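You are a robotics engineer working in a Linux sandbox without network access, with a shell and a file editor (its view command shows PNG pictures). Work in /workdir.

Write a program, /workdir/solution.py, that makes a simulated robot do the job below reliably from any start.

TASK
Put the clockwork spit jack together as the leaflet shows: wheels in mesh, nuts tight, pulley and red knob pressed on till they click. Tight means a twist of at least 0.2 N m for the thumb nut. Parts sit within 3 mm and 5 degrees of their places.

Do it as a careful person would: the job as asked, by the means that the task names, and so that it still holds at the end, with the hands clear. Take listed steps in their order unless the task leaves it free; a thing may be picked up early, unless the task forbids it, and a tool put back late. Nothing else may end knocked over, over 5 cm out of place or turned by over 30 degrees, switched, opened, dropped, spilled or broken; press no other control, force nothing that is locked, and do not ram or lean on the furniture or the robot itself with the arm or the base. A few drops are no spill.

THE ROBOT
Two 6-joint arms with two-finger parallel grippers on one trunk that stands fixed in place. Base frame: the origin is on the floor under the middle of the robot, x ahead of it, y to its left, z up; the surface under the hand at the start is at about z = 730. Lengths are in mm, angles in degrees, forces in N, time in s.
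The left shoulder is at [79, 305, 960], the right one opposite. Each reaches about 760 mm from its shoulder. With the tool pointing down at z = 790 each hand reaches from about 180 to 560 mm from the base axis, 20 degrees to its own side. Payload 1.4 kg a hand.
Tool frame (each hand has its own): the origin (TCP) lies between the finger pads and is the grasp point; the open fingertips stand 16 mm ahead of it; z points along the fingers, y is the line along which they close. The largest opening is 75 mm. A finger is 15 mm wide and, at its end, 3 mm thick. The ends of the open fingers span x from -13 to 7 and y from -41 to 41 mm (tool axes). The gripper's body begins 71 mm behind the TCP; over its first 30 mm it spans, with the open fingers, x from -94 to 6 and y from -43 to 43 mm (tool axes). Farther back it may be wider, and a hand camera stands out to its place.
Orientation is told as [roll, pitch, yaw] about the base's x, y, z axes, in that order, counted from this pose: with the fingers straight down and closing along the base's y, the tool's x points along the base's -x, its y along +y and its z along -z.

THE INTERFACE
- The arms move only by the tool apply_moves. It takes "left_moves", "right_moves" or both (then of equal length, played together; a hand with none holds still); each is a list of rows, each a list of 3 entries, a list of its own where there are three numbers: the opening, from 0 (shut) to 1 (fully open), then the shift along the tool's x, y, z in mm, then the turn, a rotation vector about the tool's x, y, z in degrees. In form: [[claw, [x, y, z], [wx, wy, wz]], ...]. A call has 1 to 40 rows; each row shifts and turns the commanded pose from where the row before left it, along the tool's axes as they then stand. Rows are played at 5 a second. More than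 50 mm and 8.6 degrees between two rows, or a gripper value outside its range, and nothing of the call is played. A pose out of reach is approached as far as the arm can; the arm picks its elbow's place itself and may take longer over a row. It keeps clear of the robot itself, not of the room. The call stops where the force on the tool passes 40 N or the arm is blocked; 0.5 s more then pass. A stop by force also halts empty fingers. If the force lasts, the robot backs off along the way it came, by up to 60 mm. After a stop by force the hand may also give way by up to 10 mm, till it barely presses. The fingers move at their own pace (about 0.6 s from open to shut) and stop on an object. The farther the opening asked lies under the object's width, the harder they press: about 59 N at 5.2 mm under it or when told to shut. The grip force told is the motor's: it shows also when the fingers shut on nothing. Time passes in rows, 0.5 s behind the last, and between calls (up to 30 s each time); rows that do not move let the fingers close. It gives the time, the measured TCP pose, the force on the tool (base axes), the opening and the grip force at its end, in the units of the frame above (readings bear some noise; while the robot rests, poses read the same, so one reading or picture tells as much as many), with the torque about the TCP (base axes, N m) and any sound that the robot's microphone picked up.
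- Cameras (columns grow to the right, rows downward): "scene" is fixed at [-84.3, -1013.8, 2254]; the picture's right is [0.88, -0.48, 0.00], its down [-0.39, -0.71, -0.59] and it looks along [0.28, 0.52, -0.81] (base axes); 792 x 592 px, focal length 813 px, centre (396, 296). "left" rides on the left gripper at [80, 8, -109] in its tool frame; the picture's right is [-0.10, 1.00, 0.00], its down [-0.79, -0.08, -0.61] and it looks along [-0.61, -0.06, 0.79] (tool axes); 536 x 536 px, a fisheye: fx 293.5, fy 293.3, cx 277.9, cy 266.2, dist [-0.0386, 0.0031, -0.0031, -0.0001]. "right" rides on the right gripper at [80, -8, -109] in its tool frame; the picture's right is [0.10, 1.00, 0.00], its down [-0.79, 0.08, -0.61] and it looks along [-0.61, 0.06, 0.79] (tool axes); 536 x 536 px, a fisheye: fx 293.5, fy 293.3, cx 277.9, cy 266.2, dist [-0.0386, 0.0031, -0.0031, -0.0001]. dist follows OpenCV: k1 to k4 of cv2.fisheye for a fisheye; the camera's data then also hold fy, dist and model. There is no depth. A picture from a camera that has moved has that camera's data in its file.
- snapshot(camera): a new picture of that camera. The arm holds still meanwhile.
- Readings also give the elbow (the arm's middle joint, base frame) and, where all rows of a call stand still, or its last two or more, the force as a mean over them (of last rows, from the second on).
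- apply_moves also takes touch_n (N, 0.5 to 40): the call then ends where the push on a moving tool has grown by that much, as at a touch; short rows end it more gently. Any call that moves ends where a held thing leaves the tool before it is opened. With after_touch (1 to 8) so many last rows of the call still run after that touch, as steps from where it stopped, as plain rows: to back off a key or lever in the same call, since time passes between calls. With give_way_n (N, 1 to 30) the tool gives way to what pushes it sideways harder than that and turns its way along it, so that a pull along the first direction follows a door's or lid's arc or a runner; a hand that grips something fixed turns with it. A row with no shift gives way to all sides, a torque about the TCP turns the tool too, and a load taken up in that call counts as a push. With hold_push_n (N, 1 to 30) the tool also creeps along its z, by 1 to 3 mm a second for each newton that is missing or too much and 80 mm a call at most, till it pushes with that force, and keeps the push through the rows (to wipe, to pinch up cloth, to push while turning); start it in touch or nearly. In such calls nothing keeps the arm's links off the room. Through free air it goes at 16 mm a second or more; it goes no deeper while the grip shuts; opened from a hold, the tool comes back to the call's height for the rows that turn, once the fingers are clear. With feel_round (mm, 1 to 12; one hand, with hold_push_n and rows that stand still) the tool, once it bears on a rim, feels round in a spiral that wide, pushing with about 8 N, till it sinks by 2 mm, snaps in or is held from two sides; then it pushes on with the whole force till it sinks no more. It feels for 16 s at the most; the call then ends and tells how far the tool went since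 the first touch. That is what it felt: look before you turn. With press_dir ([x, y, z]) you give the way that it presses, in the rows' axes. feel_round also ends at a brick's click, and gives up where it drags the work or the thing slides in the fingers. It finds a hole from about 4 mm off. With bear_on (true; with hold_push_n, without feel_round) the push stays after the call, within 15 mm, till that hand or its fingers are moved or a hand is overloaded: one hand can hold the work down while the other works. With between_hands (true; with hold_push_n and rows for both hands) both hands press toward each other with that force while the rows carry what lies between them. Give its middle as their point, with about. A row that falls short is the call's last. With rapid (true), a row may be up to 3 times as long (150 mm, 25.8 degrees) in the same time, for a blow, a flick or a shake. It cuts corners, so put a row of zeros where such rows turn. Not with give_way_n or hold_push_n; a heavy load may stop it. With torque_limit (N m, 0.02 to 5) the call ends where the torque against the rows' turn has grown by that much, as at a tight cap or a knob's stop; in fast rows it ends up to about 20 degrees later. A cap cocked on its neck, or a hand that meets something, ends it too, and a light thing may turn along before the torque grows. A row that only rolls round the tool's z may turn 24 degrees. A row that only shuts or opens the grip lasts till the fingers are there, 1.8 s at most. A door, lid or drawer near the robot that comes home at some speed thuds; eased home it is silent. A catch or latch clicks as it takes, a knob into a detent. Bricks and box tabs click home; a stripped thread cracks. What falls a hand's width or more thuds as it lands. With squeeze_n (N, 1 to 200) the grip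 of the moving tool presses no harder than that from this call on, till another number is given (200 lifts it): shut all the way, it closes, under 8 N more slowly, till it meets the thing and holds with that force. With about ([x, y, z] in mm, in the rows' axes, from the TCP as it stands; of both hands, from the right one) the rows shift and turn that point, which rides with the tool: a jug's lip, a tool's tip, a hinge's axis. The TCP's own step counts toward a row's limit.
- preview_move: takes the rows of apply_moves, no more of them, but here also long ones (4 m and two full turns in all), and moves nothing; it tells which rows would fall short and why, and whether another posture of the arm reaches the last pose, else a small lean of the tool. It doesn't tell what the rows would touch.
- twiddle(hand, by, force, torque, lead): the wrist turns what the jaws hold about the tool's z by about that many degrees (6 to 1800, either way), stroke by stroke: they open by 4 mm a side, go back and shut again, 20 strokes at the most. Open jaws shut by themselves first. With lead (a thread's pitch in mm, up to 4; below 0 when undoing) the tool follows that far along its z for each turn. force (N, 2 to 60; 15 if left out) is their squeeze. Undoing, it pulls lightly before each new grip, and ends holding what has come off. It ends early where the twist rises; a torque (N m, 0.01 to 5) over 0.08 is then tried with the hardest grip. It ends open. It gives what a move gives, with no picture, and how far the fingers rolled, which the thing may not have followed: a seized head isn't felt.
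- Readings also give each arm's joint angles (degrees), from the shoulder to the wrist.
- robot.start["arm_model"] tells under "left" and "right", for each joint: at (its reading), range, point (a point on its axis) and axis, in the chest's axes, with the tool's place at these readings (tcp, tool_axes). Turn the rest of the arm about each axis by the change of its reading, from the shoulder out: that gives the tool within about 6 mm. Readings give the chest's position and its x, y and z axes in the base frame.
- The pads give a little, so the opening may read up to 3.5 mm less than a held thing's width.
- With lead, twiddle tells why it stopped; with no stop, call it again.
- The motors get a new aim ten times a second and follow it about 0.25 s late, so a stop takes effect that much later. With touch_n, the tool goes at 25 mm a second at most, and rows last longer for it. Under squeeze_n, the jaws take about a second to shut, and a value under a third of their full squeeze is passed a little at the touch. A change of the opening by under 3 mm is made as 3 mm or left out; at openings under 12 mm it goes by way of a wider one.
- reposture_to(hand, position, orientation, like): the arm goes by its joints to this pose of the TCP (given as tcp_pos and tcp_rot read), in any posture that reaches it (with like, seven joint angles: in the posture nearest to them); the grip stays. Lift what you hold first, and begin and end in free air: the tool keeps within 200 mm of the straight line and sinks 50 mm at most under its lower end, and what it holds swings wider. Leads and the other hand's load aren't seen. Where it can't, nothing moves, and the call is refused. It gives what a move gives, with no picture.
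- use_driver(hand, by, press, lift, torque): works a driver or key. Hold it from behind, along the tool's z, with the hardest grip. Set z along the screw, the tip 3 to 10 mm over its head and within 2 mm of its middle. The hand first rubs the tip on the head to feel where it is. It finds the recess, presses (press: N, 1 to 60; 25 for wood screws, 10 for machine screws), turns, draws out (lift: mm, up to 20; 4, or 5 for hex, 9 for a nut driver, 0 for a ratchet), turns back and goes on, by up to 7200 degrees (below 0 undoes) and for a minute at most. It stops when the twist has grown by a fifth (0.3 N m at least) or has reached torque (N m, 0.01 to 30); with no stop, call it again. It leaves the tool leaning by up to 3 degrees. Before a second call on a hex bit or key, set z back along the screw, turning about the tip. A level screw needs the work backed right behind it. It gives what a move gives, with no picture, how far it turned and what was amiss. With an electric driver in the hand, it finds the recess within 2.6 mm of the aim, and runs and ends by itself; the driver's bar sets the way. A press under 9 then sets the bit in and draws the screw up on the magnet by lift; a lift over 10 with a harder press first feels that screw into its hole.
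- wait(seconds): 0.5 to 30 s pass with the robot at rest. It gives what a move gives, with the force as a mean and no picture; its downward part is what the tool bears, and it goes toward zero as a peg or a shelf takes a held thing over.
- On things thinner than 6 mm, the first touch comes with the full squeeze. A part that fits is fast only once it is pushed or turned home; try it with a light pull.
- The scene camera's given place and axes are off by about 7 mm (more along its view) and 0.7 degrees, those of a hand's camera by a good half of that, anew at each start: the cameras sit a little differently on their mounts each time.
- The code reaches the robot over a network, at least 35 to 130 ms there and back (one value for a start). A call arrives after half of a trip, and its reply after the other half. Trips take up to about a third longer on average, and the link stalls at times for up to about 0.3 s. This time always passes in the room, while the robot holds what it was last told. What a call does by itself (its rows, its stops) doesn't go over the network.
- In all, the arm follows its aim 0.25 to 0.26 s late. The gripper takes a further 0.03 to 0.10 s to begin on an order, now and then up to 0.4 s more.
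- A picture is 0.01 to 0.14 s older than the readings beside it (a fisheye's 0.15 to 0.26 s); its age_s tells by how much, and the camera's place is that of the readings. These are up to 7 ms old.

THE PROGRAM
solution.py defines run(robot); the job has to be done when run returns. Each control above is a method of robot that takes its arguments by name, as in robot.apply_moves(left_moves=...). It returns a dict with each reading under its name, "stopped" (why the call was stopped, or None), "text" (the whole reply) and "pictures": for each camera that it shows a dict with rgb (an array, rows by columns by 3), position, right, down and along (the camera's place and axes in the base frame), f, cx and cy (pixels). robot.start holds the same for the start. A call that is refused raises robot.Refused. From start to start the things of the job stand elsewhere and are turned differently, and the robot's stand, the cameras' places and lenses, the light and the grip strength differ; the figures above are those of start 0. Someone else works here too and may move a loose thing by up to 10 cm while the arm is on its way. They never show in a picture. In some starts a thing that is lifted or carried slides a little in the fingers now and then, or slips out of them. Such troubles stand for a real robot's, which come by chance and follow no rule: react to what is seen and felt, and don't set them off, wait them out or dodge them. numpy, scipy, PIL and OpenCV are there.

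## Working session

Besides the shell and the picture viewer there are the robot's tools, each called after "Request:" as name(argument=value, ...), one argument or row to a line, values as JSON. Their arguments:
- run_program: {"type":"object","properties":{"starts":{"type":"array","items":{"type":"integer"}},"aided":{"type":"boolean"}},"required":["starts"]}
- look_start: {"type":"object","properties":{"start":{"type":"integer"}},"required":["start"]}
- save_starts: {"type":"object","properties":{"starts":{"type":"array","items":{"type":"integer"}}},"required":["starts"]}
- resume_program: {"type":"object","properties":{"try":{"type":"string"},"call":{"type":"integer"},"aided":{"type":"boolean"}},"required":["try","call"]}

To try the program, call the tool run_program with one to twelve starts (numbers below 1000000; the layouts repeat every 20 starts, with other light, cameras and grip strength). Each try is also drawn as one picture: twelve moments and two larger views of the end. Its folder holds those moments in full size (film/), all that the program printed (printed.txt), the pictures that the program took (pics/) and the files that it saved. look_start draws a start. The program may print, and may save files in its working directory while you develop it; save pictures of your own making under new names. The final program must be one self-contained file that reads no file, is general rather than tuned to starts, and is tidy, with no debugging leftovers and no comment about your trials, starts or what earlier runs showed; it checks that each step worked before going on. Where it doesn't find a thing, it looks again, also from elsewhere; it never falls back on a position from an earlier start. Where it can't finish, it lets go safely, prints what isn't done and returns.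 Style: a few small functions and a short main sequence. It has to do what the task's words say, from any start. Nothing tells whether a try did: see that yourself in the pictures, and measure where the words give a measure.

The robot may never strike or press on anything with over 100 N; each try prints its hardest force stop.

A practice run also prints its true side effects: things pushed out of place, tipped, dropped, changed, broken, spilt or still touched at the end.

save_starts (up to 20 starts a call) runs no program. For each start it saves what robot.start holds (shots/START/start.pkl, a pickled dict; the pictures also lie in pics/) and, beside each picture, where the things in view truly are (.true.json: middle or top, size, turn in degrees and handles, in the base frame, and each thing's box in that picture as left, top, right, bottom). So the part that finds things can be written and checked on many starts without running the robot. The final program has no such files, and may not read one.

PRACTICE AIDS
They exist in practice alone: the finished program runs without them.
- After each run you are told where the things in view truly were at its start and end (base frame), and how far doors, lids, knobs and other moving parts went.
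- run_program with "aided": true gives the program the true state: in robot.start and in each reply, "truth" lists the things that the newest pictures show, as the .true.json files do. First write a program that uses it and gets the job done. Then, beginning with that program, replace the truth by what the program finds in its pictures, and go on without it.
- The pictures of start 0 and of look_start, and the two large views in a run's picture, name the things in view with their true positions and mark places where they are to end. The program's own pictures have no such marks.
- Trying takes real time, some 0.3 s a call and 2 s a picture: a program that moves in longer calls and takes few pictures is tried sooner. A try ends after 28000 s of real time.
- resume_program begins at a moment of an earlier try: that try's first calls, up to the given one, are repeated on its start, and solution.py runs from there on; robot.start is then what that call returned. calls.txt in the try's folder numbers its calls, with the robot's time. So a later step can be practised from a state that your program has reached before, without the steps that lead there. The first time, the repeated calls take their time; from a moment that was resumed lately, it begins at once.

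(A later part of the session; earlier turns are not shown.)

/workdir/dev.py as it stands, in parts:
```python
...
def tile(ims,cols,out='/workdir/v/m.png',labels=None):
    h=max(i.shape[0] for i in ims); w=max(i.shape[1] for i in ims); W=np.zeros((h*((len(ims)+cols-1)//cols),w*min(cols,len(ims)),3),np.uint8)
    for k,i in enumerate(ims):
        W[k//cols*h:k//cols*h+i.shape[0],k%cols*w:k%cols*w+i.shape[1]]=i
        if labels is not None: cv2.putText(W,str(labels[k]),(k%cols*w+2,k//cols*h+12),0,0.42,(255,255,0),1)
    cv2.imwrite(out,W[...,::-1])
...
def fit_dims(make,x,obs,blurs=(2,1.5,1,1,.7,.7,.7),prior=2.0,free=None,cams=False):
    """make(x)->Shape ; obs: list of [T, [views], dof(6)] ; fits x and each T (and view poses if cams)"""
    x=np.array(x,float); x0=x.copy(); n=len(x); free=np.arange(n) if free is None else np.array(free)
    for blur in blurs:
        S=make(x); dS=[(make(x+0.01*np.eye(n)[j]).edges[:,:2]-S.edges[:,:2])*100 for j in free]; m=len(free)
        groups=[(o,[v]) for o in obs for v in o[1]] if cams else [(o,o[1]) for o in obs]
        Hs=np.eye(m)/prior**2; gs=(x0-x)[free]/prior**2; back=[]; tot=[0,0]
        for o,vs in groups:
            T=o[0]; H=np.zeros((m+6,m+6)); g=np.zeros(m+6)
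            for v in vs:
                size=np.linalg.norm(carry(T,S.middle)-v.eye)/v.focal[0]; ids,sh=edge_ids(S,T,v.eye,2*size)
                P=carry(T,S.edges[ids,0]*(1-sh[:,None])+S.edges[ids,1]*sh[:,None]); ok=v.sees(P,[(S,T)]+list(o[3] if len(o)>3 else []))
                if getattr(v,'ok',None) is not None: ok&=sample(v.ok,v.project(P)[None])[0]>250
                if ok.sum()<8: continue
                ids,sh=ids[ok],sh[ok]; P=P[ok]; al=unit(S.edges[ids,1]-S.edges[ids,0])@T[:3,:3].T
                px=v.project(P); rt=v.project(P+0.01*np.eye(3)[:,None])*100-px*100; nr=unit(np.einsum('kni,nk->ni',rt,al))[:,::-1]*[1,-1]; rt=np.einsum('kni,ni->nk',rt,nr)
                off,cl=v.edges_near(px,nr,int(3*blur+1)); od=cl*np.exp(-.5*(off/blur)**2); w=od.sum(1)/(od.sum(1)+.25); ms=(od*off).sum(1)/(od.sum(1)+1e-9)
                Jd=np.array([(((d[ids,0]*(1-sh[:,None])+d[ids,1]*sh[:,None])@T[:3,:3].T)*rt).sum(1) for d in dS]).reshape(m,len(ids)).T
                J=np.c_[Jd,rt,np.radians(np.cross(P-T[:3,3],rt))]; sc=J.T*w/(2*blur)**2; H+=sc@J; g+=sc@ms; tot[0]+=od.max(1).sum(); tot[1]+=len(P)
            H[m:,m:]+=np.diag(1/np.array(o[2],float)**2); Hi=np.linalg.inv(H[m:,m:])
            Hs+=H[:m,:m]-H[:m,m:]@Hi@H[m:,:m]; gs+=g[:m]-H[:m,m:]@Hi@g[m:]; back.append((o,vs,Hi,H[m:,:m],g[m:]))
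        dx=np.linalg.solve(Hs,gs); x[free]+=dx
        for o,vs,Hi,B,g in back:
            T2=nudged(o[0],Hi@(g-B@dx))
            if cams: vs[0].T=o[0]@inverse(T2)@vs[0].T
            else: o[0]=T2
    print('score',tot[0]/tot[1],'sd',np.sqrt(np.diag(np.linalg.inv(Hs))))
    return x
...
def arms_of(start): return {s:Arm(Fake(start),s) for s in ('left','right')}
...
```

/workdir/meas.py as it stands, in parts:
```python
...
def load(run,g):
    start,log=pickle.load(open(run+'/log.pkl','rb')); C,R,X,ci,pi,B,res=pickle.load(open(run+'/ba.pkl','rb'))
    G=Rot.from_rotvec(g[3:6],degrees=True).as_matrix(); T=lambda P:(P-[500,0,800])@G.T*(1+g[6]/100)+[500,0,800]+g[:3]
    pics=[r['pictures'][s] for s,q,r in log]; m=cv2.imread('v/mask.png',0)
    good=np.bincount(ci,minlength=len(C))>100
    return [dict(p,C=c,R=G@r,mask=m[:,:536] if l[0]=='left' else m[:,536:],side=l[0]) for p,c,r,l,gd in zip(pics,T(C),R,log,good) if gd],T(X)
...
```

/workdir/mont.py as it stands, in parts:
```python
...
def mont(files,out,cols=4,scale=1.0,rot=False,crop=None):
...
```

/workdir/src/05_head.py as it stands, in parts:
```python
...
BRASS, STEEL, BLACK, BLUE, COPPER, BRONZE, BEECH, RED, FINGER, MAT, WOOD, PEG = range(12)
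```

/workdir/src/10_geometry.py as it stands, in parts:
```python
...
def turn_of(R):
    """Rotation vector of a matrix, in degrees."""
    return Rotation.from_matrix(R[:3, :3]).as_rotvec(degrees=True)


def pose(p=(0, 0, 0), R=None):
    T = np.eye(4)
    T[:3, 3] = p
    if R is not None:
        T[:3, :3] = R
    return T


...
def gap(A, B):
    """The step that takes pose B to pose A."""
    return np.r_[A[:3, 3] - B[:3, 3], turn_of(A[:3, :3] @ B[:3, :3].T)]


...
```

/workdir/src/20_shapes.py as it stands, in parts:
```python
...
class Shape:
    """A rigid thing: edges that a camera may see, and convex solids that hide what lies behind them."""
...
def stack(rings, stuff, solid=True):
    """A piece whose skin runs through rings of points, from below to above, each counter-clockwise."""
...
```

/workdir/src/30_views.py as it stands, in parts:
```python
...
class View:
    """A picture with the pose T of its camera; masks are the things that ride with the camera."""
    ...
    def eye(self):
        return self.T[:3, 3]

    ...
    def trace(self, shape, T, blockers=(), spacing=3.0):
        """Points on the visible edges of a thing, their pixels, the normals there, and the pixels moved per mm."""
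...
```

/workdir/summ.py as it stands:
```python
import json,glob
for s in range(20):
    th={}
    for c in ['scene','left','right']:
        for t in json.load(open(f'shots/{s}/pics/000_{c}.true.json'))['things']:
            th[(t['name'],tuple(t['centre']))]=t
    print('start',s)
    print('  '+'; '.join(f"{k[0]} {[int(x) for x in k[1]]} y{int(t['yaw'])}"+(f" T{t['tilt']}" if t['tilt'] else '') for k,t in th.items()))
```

```bash
cd /workdir && ls runs runs/003_start0/pics runs/004_start0/pics start0/pics; cat mont.py; python3 summ.py | cut -c1-900 | head -30
```

```text
runs:
002_start0
003_start0
004_start0
005_start0
005_start1
005_start2
005_start3
006_start12
006_start2
006_start3
007_start0
008_start12
008_start13
008_start3
008_start8

runs/003_start0/pics:
000_left.json
000_left.png
000_right.json
000_right.png
000_scene.json
000_scene.png
003_right.json
003_right.png
005_right.json
005_right.png
008_right.json
008_right.png
010_right.json
010_right.png
012_right.json
012_right.png
014_right.json
014_right.png
016_right.json
016_right.png
019_right.json
019_right.png
021_right.json
021_right.png
023_right.json
023_right.png
025_right.json
025_right.png
027_right.json
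027_right.png

runs/004_start0/pics:
000_left.json
000_left.png
000_right.json
000_right.png
000_scene.json
000_scene.png
002_right.json
002_right.png
004_right.json
004_right.png
006_right.json
006_right.png
009_right.json
009_right.png
011_right.json
011_right.png
013_right.json
013_right.png
015_right.json
015_right.png
018_right.json
018_right.png
020_right.json
020_right.png
022_right.json
022_right.png
024_right.json
024_right.png
026_right.json
026_right.png
029_right.json
029_right.png
032_left.json
032_left.png
035_left.json
035_left.png
037_left.json
037_left.png
039_left.json
039_left.png
041_left.json
041_left.png
044_left.json
044_left.png
046_left.json
046_left.png
048_left.json
048_left.png
050_left.json
050_left.png
053_left.json
053_left.png
055_left.json
055_left.png

start0/pics:
000_left.json
000_left.png
000_right.json
000_right.png
000_scene.json
000_scene.png
import sys,glob
from PIL import Image, ImageDraw
def mont(files,out,cols=4,scale=1.0,rot=False,crop=None):
    ims=[]
    for f in files:
        im=Image.open(f).convert('RGB')
        if crop: im=im.crop(crop)
        if rot: im=im.rotate(180)
        im=im.resize((int(im.width*scale),int(im.height*scale)),Image.LANCZOS)
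        ImageDraw.Draw(im).text((3,3),f.split('/')[-1],fill=(255,255,0)); ims.append(im)
    w,h=max(i.width for i in ims),max(i.height for i in ims)
    W=Image.new('RGB',(w*min(cols,len(ims)),h*((len(ims)+cols-1)//cols)))
    for i,im in enumerate(ims): W.paste(im,((i%cols)*w,(i//cols)*h))
    W.save(out)
start 0
  jack frame [506, -123, 790] y-90; spring barrel [534, 59, 769] y95; large wheel [504, 150, 777] y170; small wheel [356, 267, 757] y138; fan fly [454, 313, 769] y-59; steel pillar [509, 269, 770] y65; steel pillar [563, 271, 770] y-155; steel pillar [336, 195, 737] y-91 T90; brass bridge [534, -449, 776] y-90; ratchet [365, 27, 745] y-48 T48; steel pawl [442, 158, 746] y-13; winding key [413, -364, 763] y-173; bronze bell [466, -293, 757] y-90; thumb nut [378, -236, 749] y-47; thumb nut [384, -552, 749] y-147; thumb nut [394, -105, 749] y161
start 1
  jack frame [576, 194, 790] y87; spring barrel [570, 363, 769] y-173; large wheel [474, 625, 766] y-105; small wheel [618, 475, 769] y92; fan fly [427, 269, 769] y142; steel pillar [382, 573, 737] y-90 T90; steel pillar [408, 533, 758] y79; steel pillar [499, 444, 770] y3; brass bridge [584, -149, 776] y-90; ratchet [546, 549, 746] y139; steel pawl [470, 118, 746] y179; winding key [496, -19, 763] y46; bronze bell [440, 180, 757] y-22; thumb nut [497, -110, 749] y-172; thumb nut [423, -106, 749] y66; thumb nut [430, 78, 749] y178
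start 2
  jack frame [556, 27, 790] y-90; spring barrel [616, 216, 769] y-46; large wheel [519, 297, 777] y-90; small wheel [420, 345, 769] y-72; fan fly [461, 243, 769] y-71; steel pillar [456, 93, 770] y-90; steel pillar [609, 309, 770] y-137; steel pillar [385, 248, 737] y93 T90; brass bridge [584, -299, 776] y-90; ratchet [422, 462, 746] y139; steel pawl [426, 61, 746] y9; winding key [467, -297, 763] y-143; bronze bell [516, -143, 757] y-90; thumb nut [407, 1, 740] y162 T27; thumb nut [411, -421, 740] y48 T30; thumb nut [444, -196, 751] y160 T10
start 3
  jack frame [506, -23, 790] y-90; spring barrel [519, 151, 769] y139; large wheel [443, 257, 777] y-45; small wheel [444, 337, 769] y-180; fan fly [542, 409, 769] y-144; steel pillar [519, 352, 770] y-171; steel pillar [563, 225, 770] y158; steel pillar [326, 278, 737] y-88 T90; brass bridge [534, -349, 776] y-90; ratchet [356, 337, 741] y-74 T26; steel pawl [385, 407, 746] y-30; winding key [379, -233, 763] y-82; bronze bell [389, -47, 757] y131; thumb nut [455, -371, 749] y-10; thumb nut [380, 52, 749] y75; thumb nut [453, -499, 737] y-103 T180
start 4
  jack frame [606, -73, 790] y-90; spring barrel [629, 107, 769] y107; large wheel [569, 197, 777] y-90; small wheel [564, 279, 769] y-90; fan fly [472, 405, 739] y177 T83; steel pillar [434, 45, 737] y-92 T90; steel pillar [633, 302, 770] y62; steel pillar [427, 284, 737] y-89 T90; brass bridge [634, -399, 776] y-90; ratchet [491, 112, 746] y-154; steel pawl [479, 301, 746] y157; winding key [508, -495, 763] y-109; bronze bell [456, -49, 753] y115 T22; thumb nut [543, -223, 749] y105; thumb nut [474, -131, 749] y-5; thumb nut [520, -359, 749] y-37
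start 5
  jack frame [556, -23, 790] y-90; spring barrel [539, 155, 769] y-90; large wheel [599, 447, 758] y-15 T60; small wheel [606, 341, 769] y89; fan fly [631, 274, 769] y-4; steel pillar [422, 382, 770] y-6; steel pillar [522, 236, 770] y27; steel pillar [455, 61, 770] y148; brass bridge [584, -349, 776] y-90; ratchet [412, 134, 743] y-47 T34; steel pawl [614, 219, 746] y-86; winding key [482, -480, 751] y170; bronze bell [433, -94, 757] y-165; thumb nut [402, 39, 743] y91 T90; thumb nut [487, -259, 749] y100; thumb nut [479, -436, 749] y64
start 6
  jack frame [555, 76, 790] y-94; spring barrel [566, 237, 769] y180; large wheel [451, 363, 777] y-113; small wheel [629, 324, 769] y-56; fan fly [417, 453, 769] y124; steel pillar [432, 261, 770] y116; steel pillar [564, 485, 770] y-139; steel pillar [512, 465, 770] y160; brass bridge [580, -240, 776] y-90; ratchet [446, 158, 746] y20; steel pawl [600, 438, 746] y11; winding key [488, -264, 763] y104; bronze bell [512, -84, 757] y-90; thumb nut [404, 65, 740] y161 T30; thumb nut [426, 14, 749] y95; thumb nut [462, -185, 749] y77
start 7
  jack frame [641, -74, 790] y88; spring barrel [673, 123, 769] y-6; large wheel [483, 195, 777] y94; small wheel [650, 276, 769] y128; fan fly [470, 340, 769] y171; steel pillar [646, 216, 770] y-46; steel pillar [572, 290, 770] y47; steel pillar [466, 3, 770] y78; brass bridge [625, -407, 776] y-90; ratchet [521, 292, 746] y101; steel pawl [485, -44, 746] y125; winding key [544, -152, 763] y94; bronze bell [476, -118, 757] y-41; thumb nut [445, -274, 743] y-87 T90; thumb nut [539, -42, 749] y-178; thumb nut [478, -220, 749] y28
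start 8
  jack frame [556, -123, 790] y-90; spring barrel [564, 95, 769] y131; large wheel [433, 272, 777] y-33; small wheel [514, 229, 769] y-90; fan fly [557, 283, 769] y161; steel pillar [581, 237, 770] y89; steel pillar [510, 309, 770] y-89; steel pillar [624, 185, 770] y170; brass bridge [584, -449, 776] y-90; ratchet [432, 129, 746] y-145; steel pawl [429, -213, 746] y-47; winding key [447, -452, 763] y-16; bronze bell [440, -41, 757] y43; thumb nut [486, -288, 749] y13; thumb nut [424, -299, 749] y52; thumb nut [404, -356, 737] y-3
start 9
  jack frame [506, 127, 790] y-90; spring barrel [558, 306, 769] y-17; large wheel [362, 195, 766] y137; small wheel [457, 397, 769] y111; fan fly [448, 294, 769] y-60; steel pillar [471, 465, 770] y174; steel pillar [513, 575, 758] y-17; steel pillar [329, 382, 737] y89 T90; brass bridge [534, -199, 776] y-90; ratchet [403, 29, 746] y122; steel pawl [390, 320, 746] y20; winding key [371, -266, 763] y150; bronze bell [466, -43, 757] y-90; thumb nut [391, 91, 749] y-6; thumb nut [422, -329, 737] y63; thumb nut [452, -132, 749] y-157
start 10
  jack frame [556, -84, 790] y-90; spring barrel [618, 103, 769] y108; large wheel [603, 209, 777] y12; small wheel [432, 259, 769] y-34; fan fly [576, 363, 758] y-75; steel pillar [528, 207, 770] y39; steel pillar [480, 104, 770] y-1; steel pillar [488, 189, 770] y127; brass bridge [584, -410, 776] y-90; ratchet [413, 100, 743] y35 T39; steel pawl [414, -109, 743] y-176 T45; winding key [406, -301, 751] y147; bronze bell [454, 16, 757] y-159; thumb nut [409, -426, 740] y95 T32; thumb nut [499, -292, 749] y-124; thumb nut [462, -461, 749] y-5
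start 11
  jack frame [606, -73, 790] y-90; spring barrel [589, 105, 769] y-90; large wheel [544, 202, 777] y-15; small wheel [671, 207, 769] y-152; fan fly [642, 321, 769] y132; steel pillar [482, -120, 770] y-23; steel pillar [521, 66, 770] y-125; steel pillar [455, 67, 758] y74; brass bridge [634, -399, 776] y-90; ratchet [519, 339, 746] y-88; steel pawl [458, 117, 734] y-81; winding key [438, -487, 736] y-88 T100; bronze bell [566, -243, 757] y-90; thumb nut [497, 12, 749] y90; thumb nut [482, -61, 749] y180; thumb nut [499, -384, 749] y-144
start 12
  jack frame [506, 77, 790] y-90; spring barrel [551, 268, 769] y-80; large wheel [389, 194, 777] y-172; small wheel [477, 421, 769] y8; fan fly [541, 470, 769] y-167; steel pillar [384, 297, 770] y-72; steel pillar [413, 548, 737] y-1 T90; steel pillar [555, 512, 770] y-9; brass bridge [534, -249, 776] y-90; ratchet [391, 97, 746] y-155; steel pawl [533, 422, 746] y-47; winding key [445, -361, 763] y160; bronze bell [413, -108, 757] y85; thumb nut [359, -14, 740] y-73 T30; thumb nut [384, -174, 749] y-150; thumb nut [397, 44, 749] y72
start 13
  jack frame [506, -23, 790] y-90; spring barrel [489, 155, 769] y-90; large wheel [469, 247, 777] y-90; small wheel [584, 221, 769] y133; fan fly [416, 355, 769] y105; steel pillar [401, 202, 770] y177; steel pillar [460, 414, 770] y67; steel pillar [474, 335, 770] y-135; brass bridge [534, -349, 776] y-90; ratchet [557, 315, 746] y-61; steel pawl [555, 374, 746] y53; winding key [426, -473, 751] y-156; bronze bell [466, -193, 757] y-90; thumb nut [359, -430, 740] y-80 T31; thumb nut [358, -108, 740] y75 T28; thumb nut [383, 22, 749] y-4
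start 14
  jack frame [556, 27, 790] y-90; spring barrel [539, 205, 769] y-90; large wheel [591, 310, 777] y-24; small wheel [488, 308, 769] y19; fan fly [491, 477, 758] y-32; steel pillar [414, 474, 758] y72; steel pillar [459, 120, 770] y137; steel pillar [478, 171, 770] y-120; brass bridge [584, -299, 776] y-90; ratchet [571, 425, 746] y56; steel pawl [437, 43, 746] y-155; winding key [440, -449, 736] y20 T100; bronze bell [449, -98, 757] y9; thumb nut [493, -222, 749] y-136; thumb nut [404, -221, 737] y-1; thumb nut [457, -362, 749] y-105
```

View /workdir/start0/pics/000_scene.png

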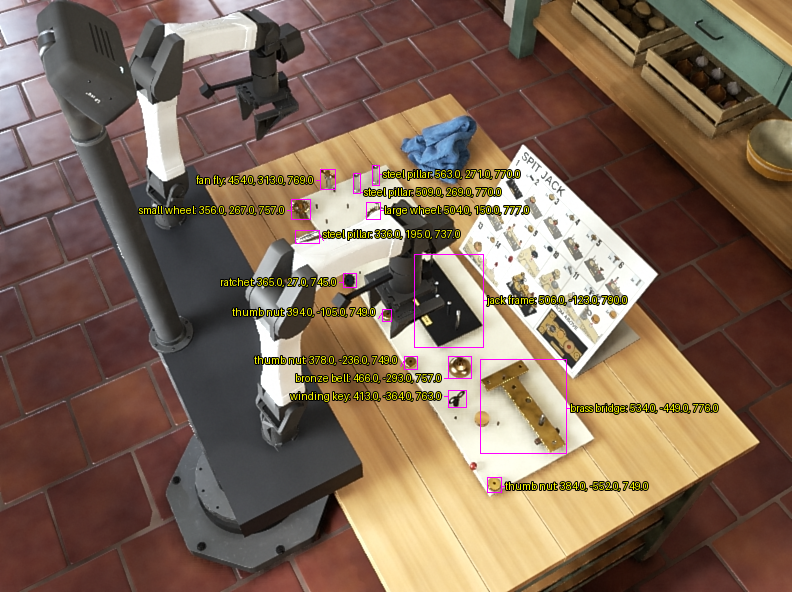

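```bash
cd /workdir && python3 -c "
from mont import *
f=sorted(glob.glob('runs/003_start0/pics/0*_right.png'))[1:]
mont(f,'v/a.png',4,0.7,rot=True)
f=sorted(glob.glob('runs/004_start0/pics/0*_right.png'))[1:]
mont(f,'v/b.png',5,0.7)
f=sorted(glob.glob('runs/004_start0/pics/0*_left.png'))[1:]
mont(f,'v/c.png',4,0.7)
"
```

```text
(no output)
```

View /workdir/v/a.png

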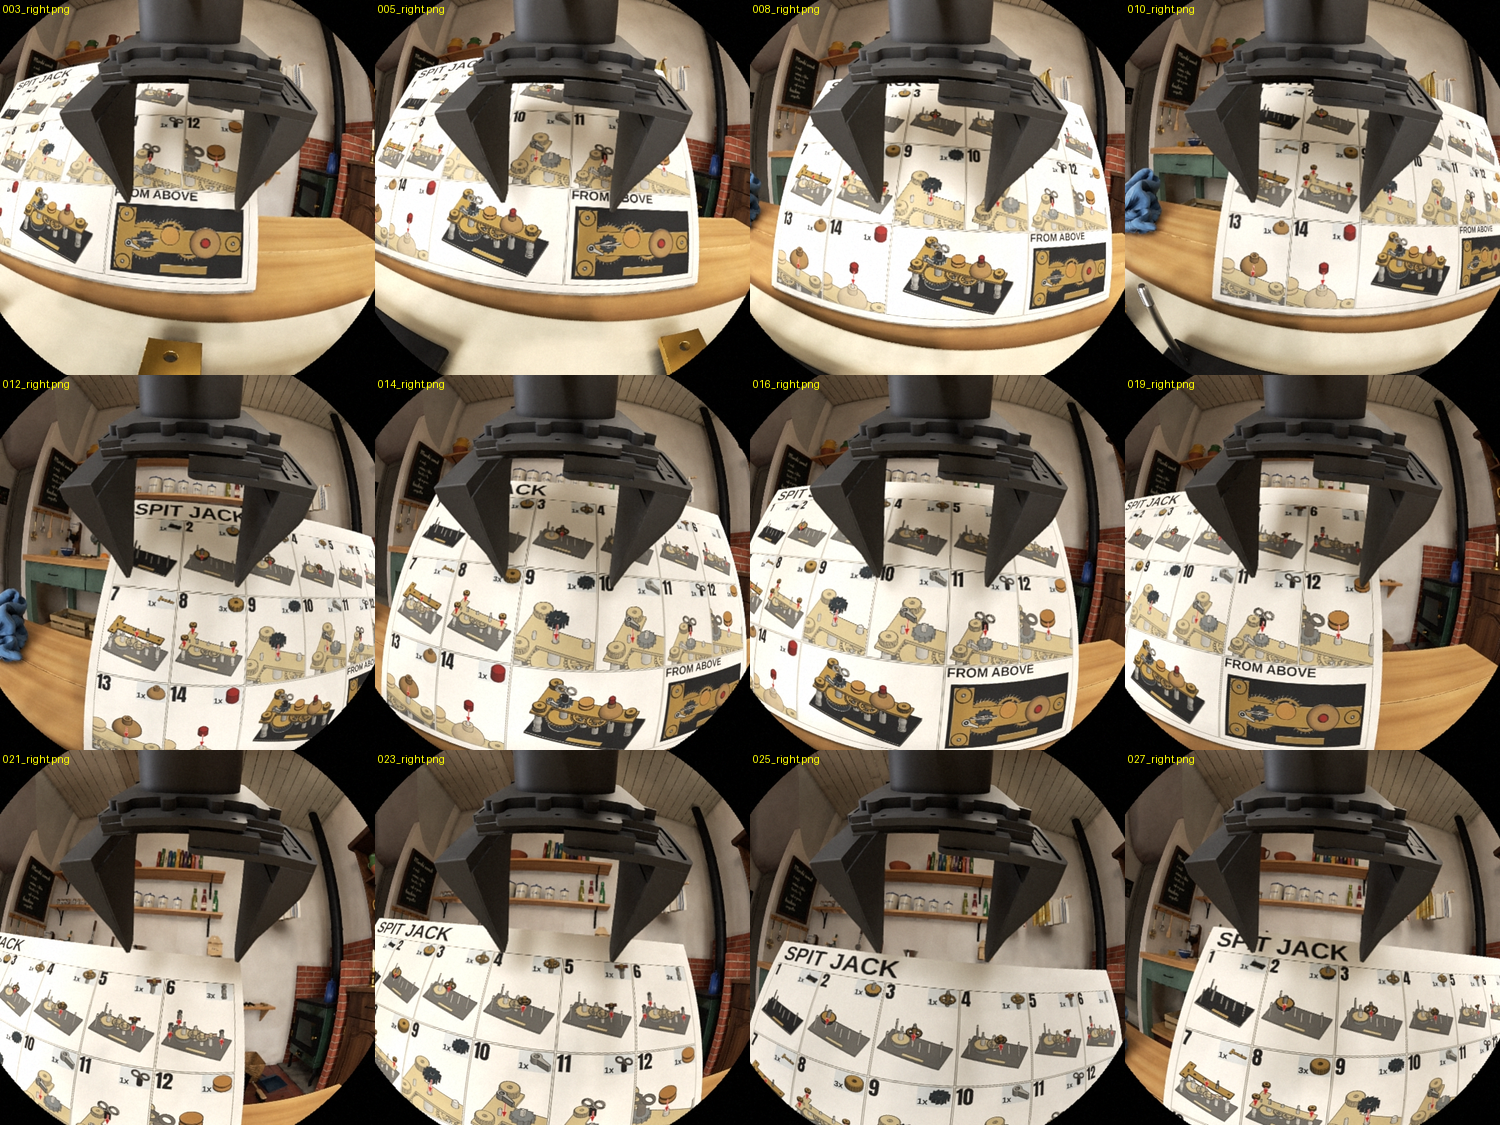

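View /workdir/v/b.png

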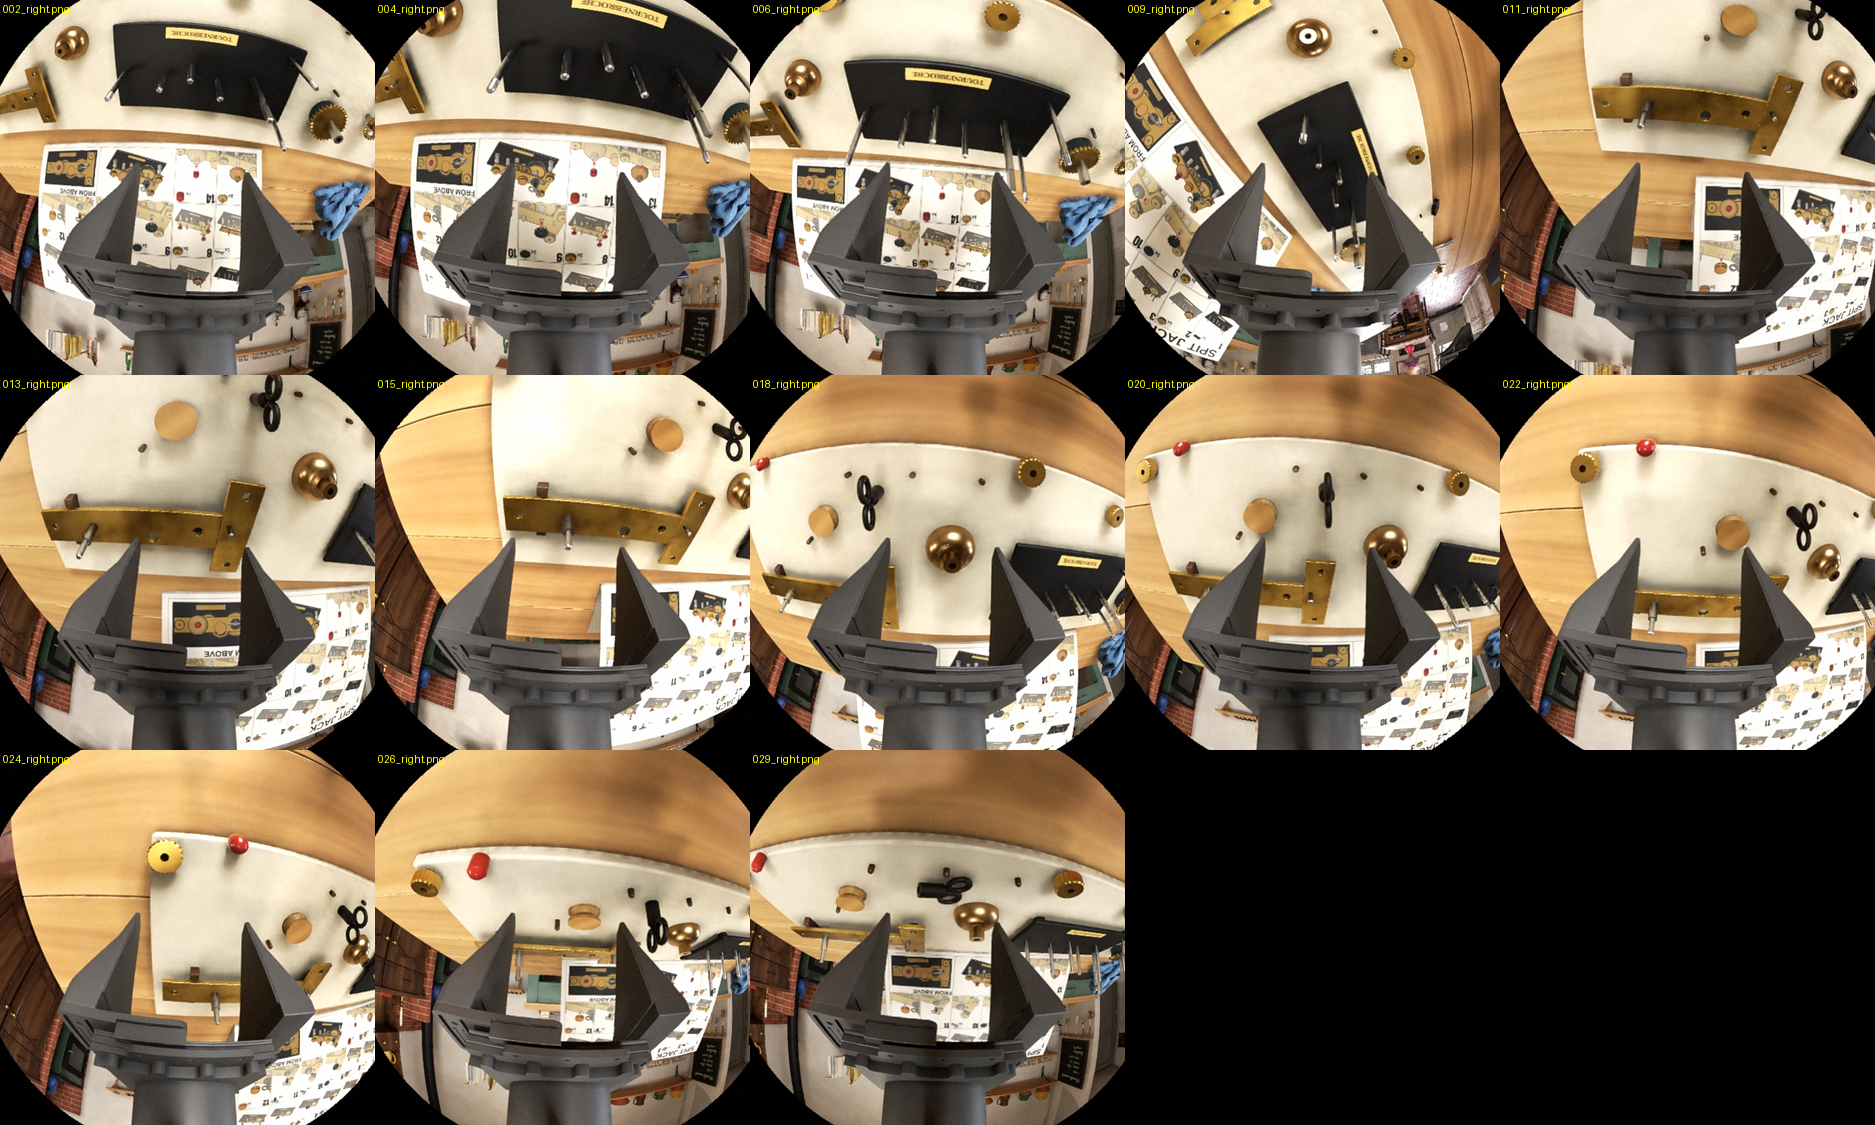

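View /workdir/v/c.png

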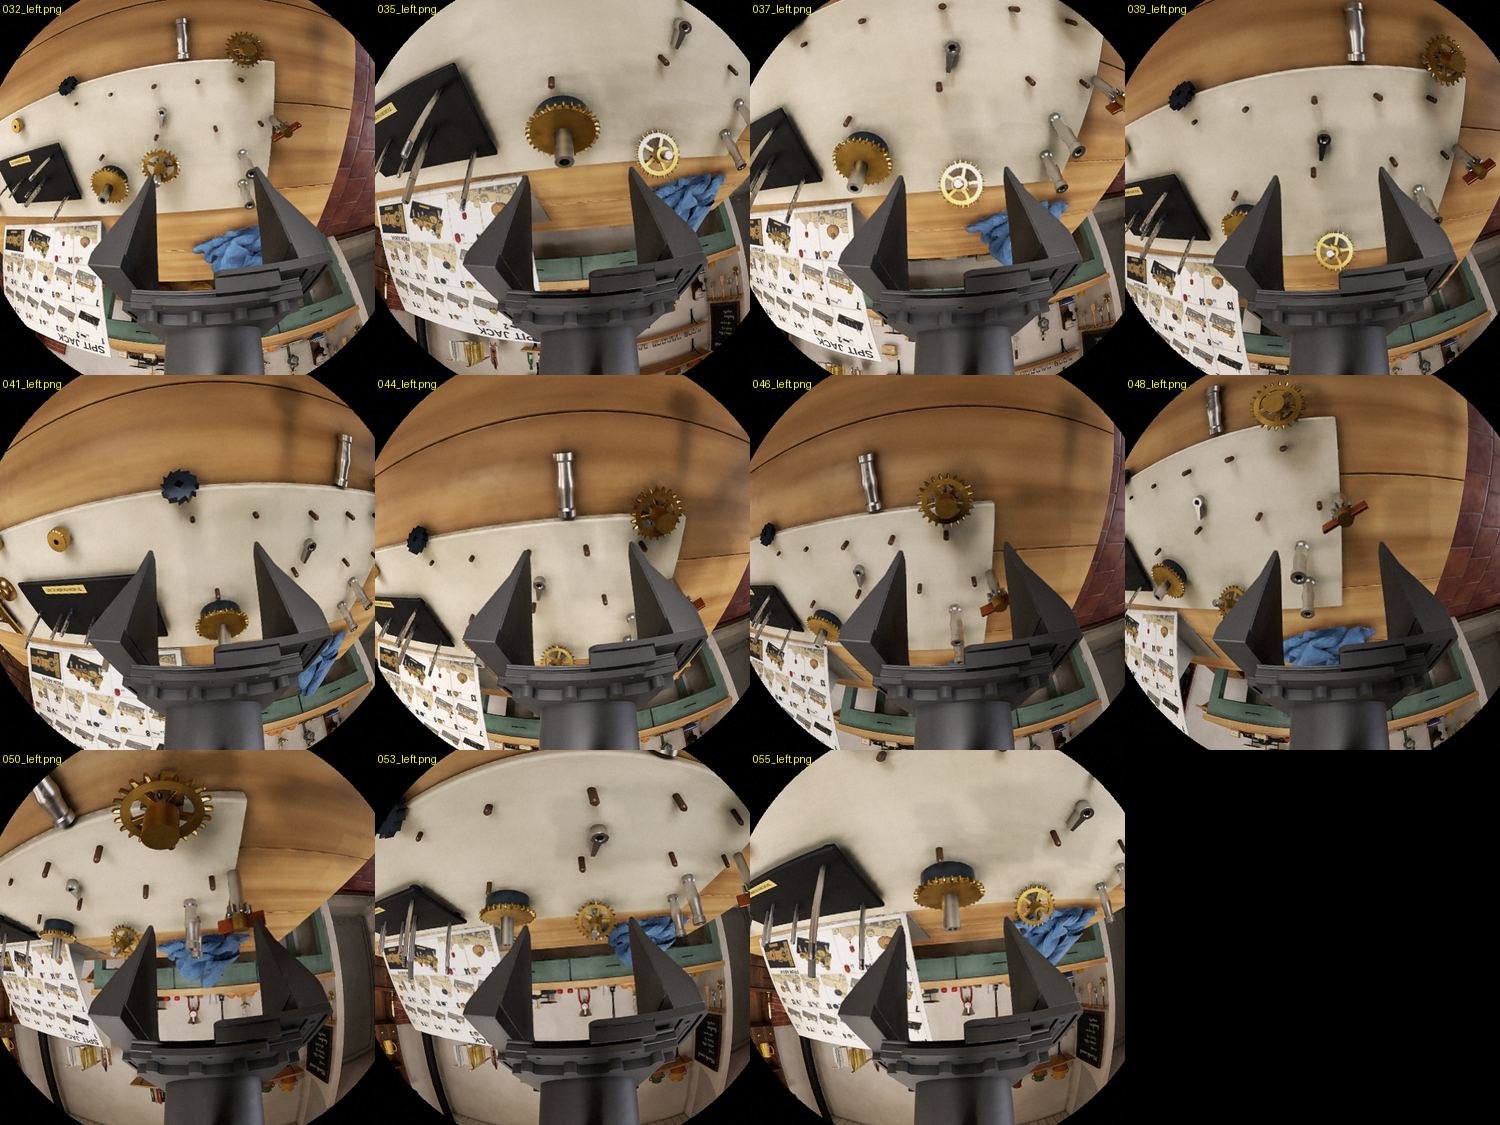

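```bash
cd /workdir && cat > _t.py <<'E'
from dev import *
st,log=pickle.load(open('runs/008_start3/log.pkl','rb'))
print([(l['tag'],l['side'],l['width']) for l in log if l['tag'] in('claw','cross')])
ims=[]
for l in [l for l in log if l['tag']=='claw'][4:8]:
    im=l['pic']['rgb'][215:470,70:490]; im=(255*(im/255)**0.55).astype(np.uint8)
    im=cv2.resize(im,None,fx=2,fy=2,interpolation=cv2.INTER_CUBIC); ims.append(im)
tile(ims,2)
E
python3 _t.py
```

```text
[('claw', 'left', 75.0), ('claw', 'left', 45.0), ('claw', 'left', 23.0), ('claw', 'left', 0.0), ('claw', 'right', 75.0), ('claw', 'right', 45.0), ('claw', 'right', 23.0), ('claw', 'right', 0.0), ('cross', 'left', 0.0), ('cross', 'left', 0.0), ('cross', 'left', 0.0), ('cross', 'left', 0.0)]
```

View /workdir/v/m.png

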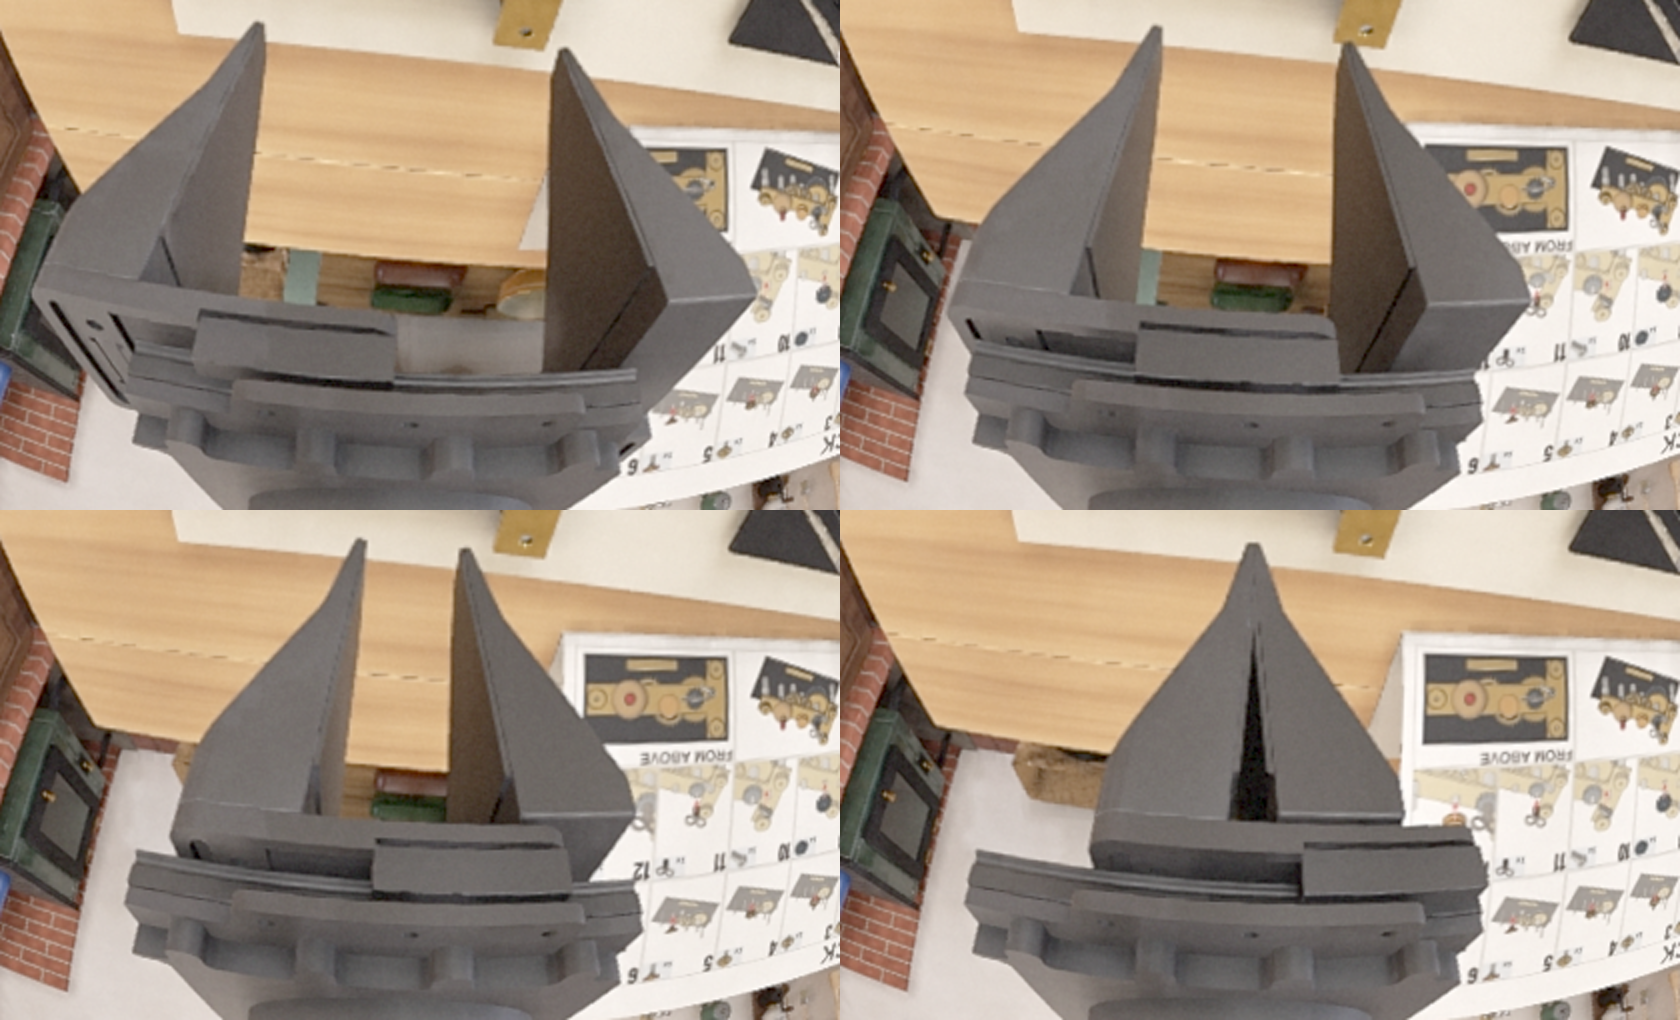

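```bash
cd /workdir && python3 - <<'E'
import re
s=open('dev.py').read()
s=s.replace("""        S=make(x); dS=[(make(x+0.01*np.eye(n)[j]).edges[:,:2]-S.edges[:,:2])*100 for j in free]; m=len(free)
""","""        m=len(free); cache={}
        def shapes(key):
            if key not in cache:
                mk=(lambda y:make(y)) if key is None else (lambda y:make(y,key))
                S=mk(x); cache[key]=S,[(mk(x+0.01*np.eye(n)[j]).edges[:,:2]-S.edges[:,:2])*100 for j in free]
            return cache[key]
""")
s=s.replace("""            for v in vs:
                size=""","""            for v in vs:
                S,dS=shapes(getattr(v,'key',None))
                size=""")
open('dev.py','w').write(s)
E
cat > m_grip.py <<'E'
from dev import *
LENS={}
obs=[]
for s in range(20):
    st=pickle.load(open(f'shots/{s}/start.pkl','rb')); A=arms_of(st)
    for side in A: LENS.setdefault(side,[]).append(A[side].lens)
for side in LENS:
    p=np.mean([T[:3,3] for T in LENS[side]],0); R=Rotation.from_matrix([T[:3,:3] for T in LENS[side]]).mean()
    print(side,p,np.std([T[:3,3] for T in LENS[side]],0),R.as_rotvec(degrees=True),np.std([turn_of(T[:3,:3]@R.as_matrix().T) for T in LENS[side]],0)); LENS[side]=pose(p,R.as_matrix())
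def mkview(pic,side,w):
    v=View(pic,LENS[side]); v.key=round(w); v.side=side
    ok=np.zeros((536,536),np.uint8); ok[:352]=255; v.ok=ok
    return v
for s in (3,8,12,13):
    st,log=pickle.load(open(f'runs/008_start{s}/log.pkl','rb'))
    for side in ('left','right'):
        obs.append([np.eye(4),[mkview(l['pic'],side,l['width']) for l in log if l['tag']=='claw' and l['side']==side],[3,3,3,.5,.5,.5]])
for s in range(20):
    if s in (3,8,12,13): continue
    st=pickle.load(open(f'shots/{s}/start.pkl','rb'))
    for side in ('left','right'): obs.append([np.eye(4),[mkview(st['pictures'][side],side,75)],[3,3,3,.5,.5,.5]])
def make(x,w):
    r=np.reshape(x,(-1,5)); P=[]
    for s in (1,-1):
        P.append(stack([[[a,s*(w/2+b),z] for a,b in [(far,i),(near,i),(near,o),(far,o)][::s]] for z,far,near,i,o in r],FINGER))
    return Shape(*P)
x=np.array([[-58,-52,6,3,27],[-34,-35,6,2,17],[-10,-18,6,1,7],[15,-2,7,0,2.5]],float).ravel()
def show():
    ims=[]
    for o in obs[:2]+obs[8:10]:
        for v in o[1][:3:2]:
            im=(255*(v.rgb[215:400,70:490]/255)**0.55).astype(np.uint8); im=cv2.resize(im,None,fx=2,fy=2,interpolation=cv2.INTER_CUBIC)
            for u,w in (v.trace(make(x,v.key),o[0],(),2)[1]-[70,215])*2+.5:
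                if 0<=w<im.shape[0]-1 and 0<=u<im.shape[1]-1: im[int(w+.5),int(u+.5)]=(0,255,0)
            ims.append(im)
    tile(ims,2)
if __name__=='__main__':
    x=fit_dims(make,x,obs,blurs=(5,4,4,3,3,2,2,1.5,1.5,1,1,1,.7,.7,.7),prior=4,free=[k for k in range(20) if k not in (0,)])
    print(x.reshape(-1,5)); G=np.array([gap(o[0],np.eye(4)) for o in obs]); print(G[:8]); print(G.mean(0),G.std(0)); show()
    pickle.dump((x,[o[0] for o in obs]),open('v/grip.pkl','wb'))
E
time python3 m_grip.py
```

```text
left [  80.11    7.79 -108.29] [0.26 0.26 0.25] [-28.45 -31.36  91.74] [0.05 0.05 0.06]
right [  80.35   -7.79 -109.41] [1.04 1.05 0.22] [-30.58 -27.7   81.09] [0.05 0.05 0.04]
score 0.6336765176524192 sd [4.   0.5  0.11 0.16 0.28 0.75 0.46 0.04 0.09 0.26 0.51 0.46 0.03 0.07 0.24 0.49 0.46 0.04 0.06]
[[-58.   -52.    10.9    4.6   24.56]
 [-44.38 -52.15  11.13   1.82  21.36]
 [ -5.47 -25.23   9.42   0.37   6.94]
 [ 21.66  -2.43   8.82  -0.18   2.59]]
[[ -5.78  -4.66  -5.41   0.46  -0.7   -0.1 ]
 [ -2.58  -1.24  -6.81   0.03  -0.07   0.16]
 [ -1.15  -1.92 -10.5    0.67  -0.03   0.54]
 [ -2.66  -3.19 -11.98   0.09   0.07   0.  ]
 [ -5.64  -4.3    1.35   0.09  -0.62  -0.17]
 [  1.9   -1.66  -4.57   0.25   0.01  -0.14]
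 [ -3.6   -2.32  -1.84   0.05   0.12   0.1 ]
 [ -5.01   2.7   -8.73  -0.42  -0.23   0.32]]
[-2.4  -1.06 -6.12  0.1   0.16  0.07] [2.7  2.22 4.2  0.31 0.36 0.4 ]
real	0m4.052s
user	0m3.865s
sys	0m0.380s
```

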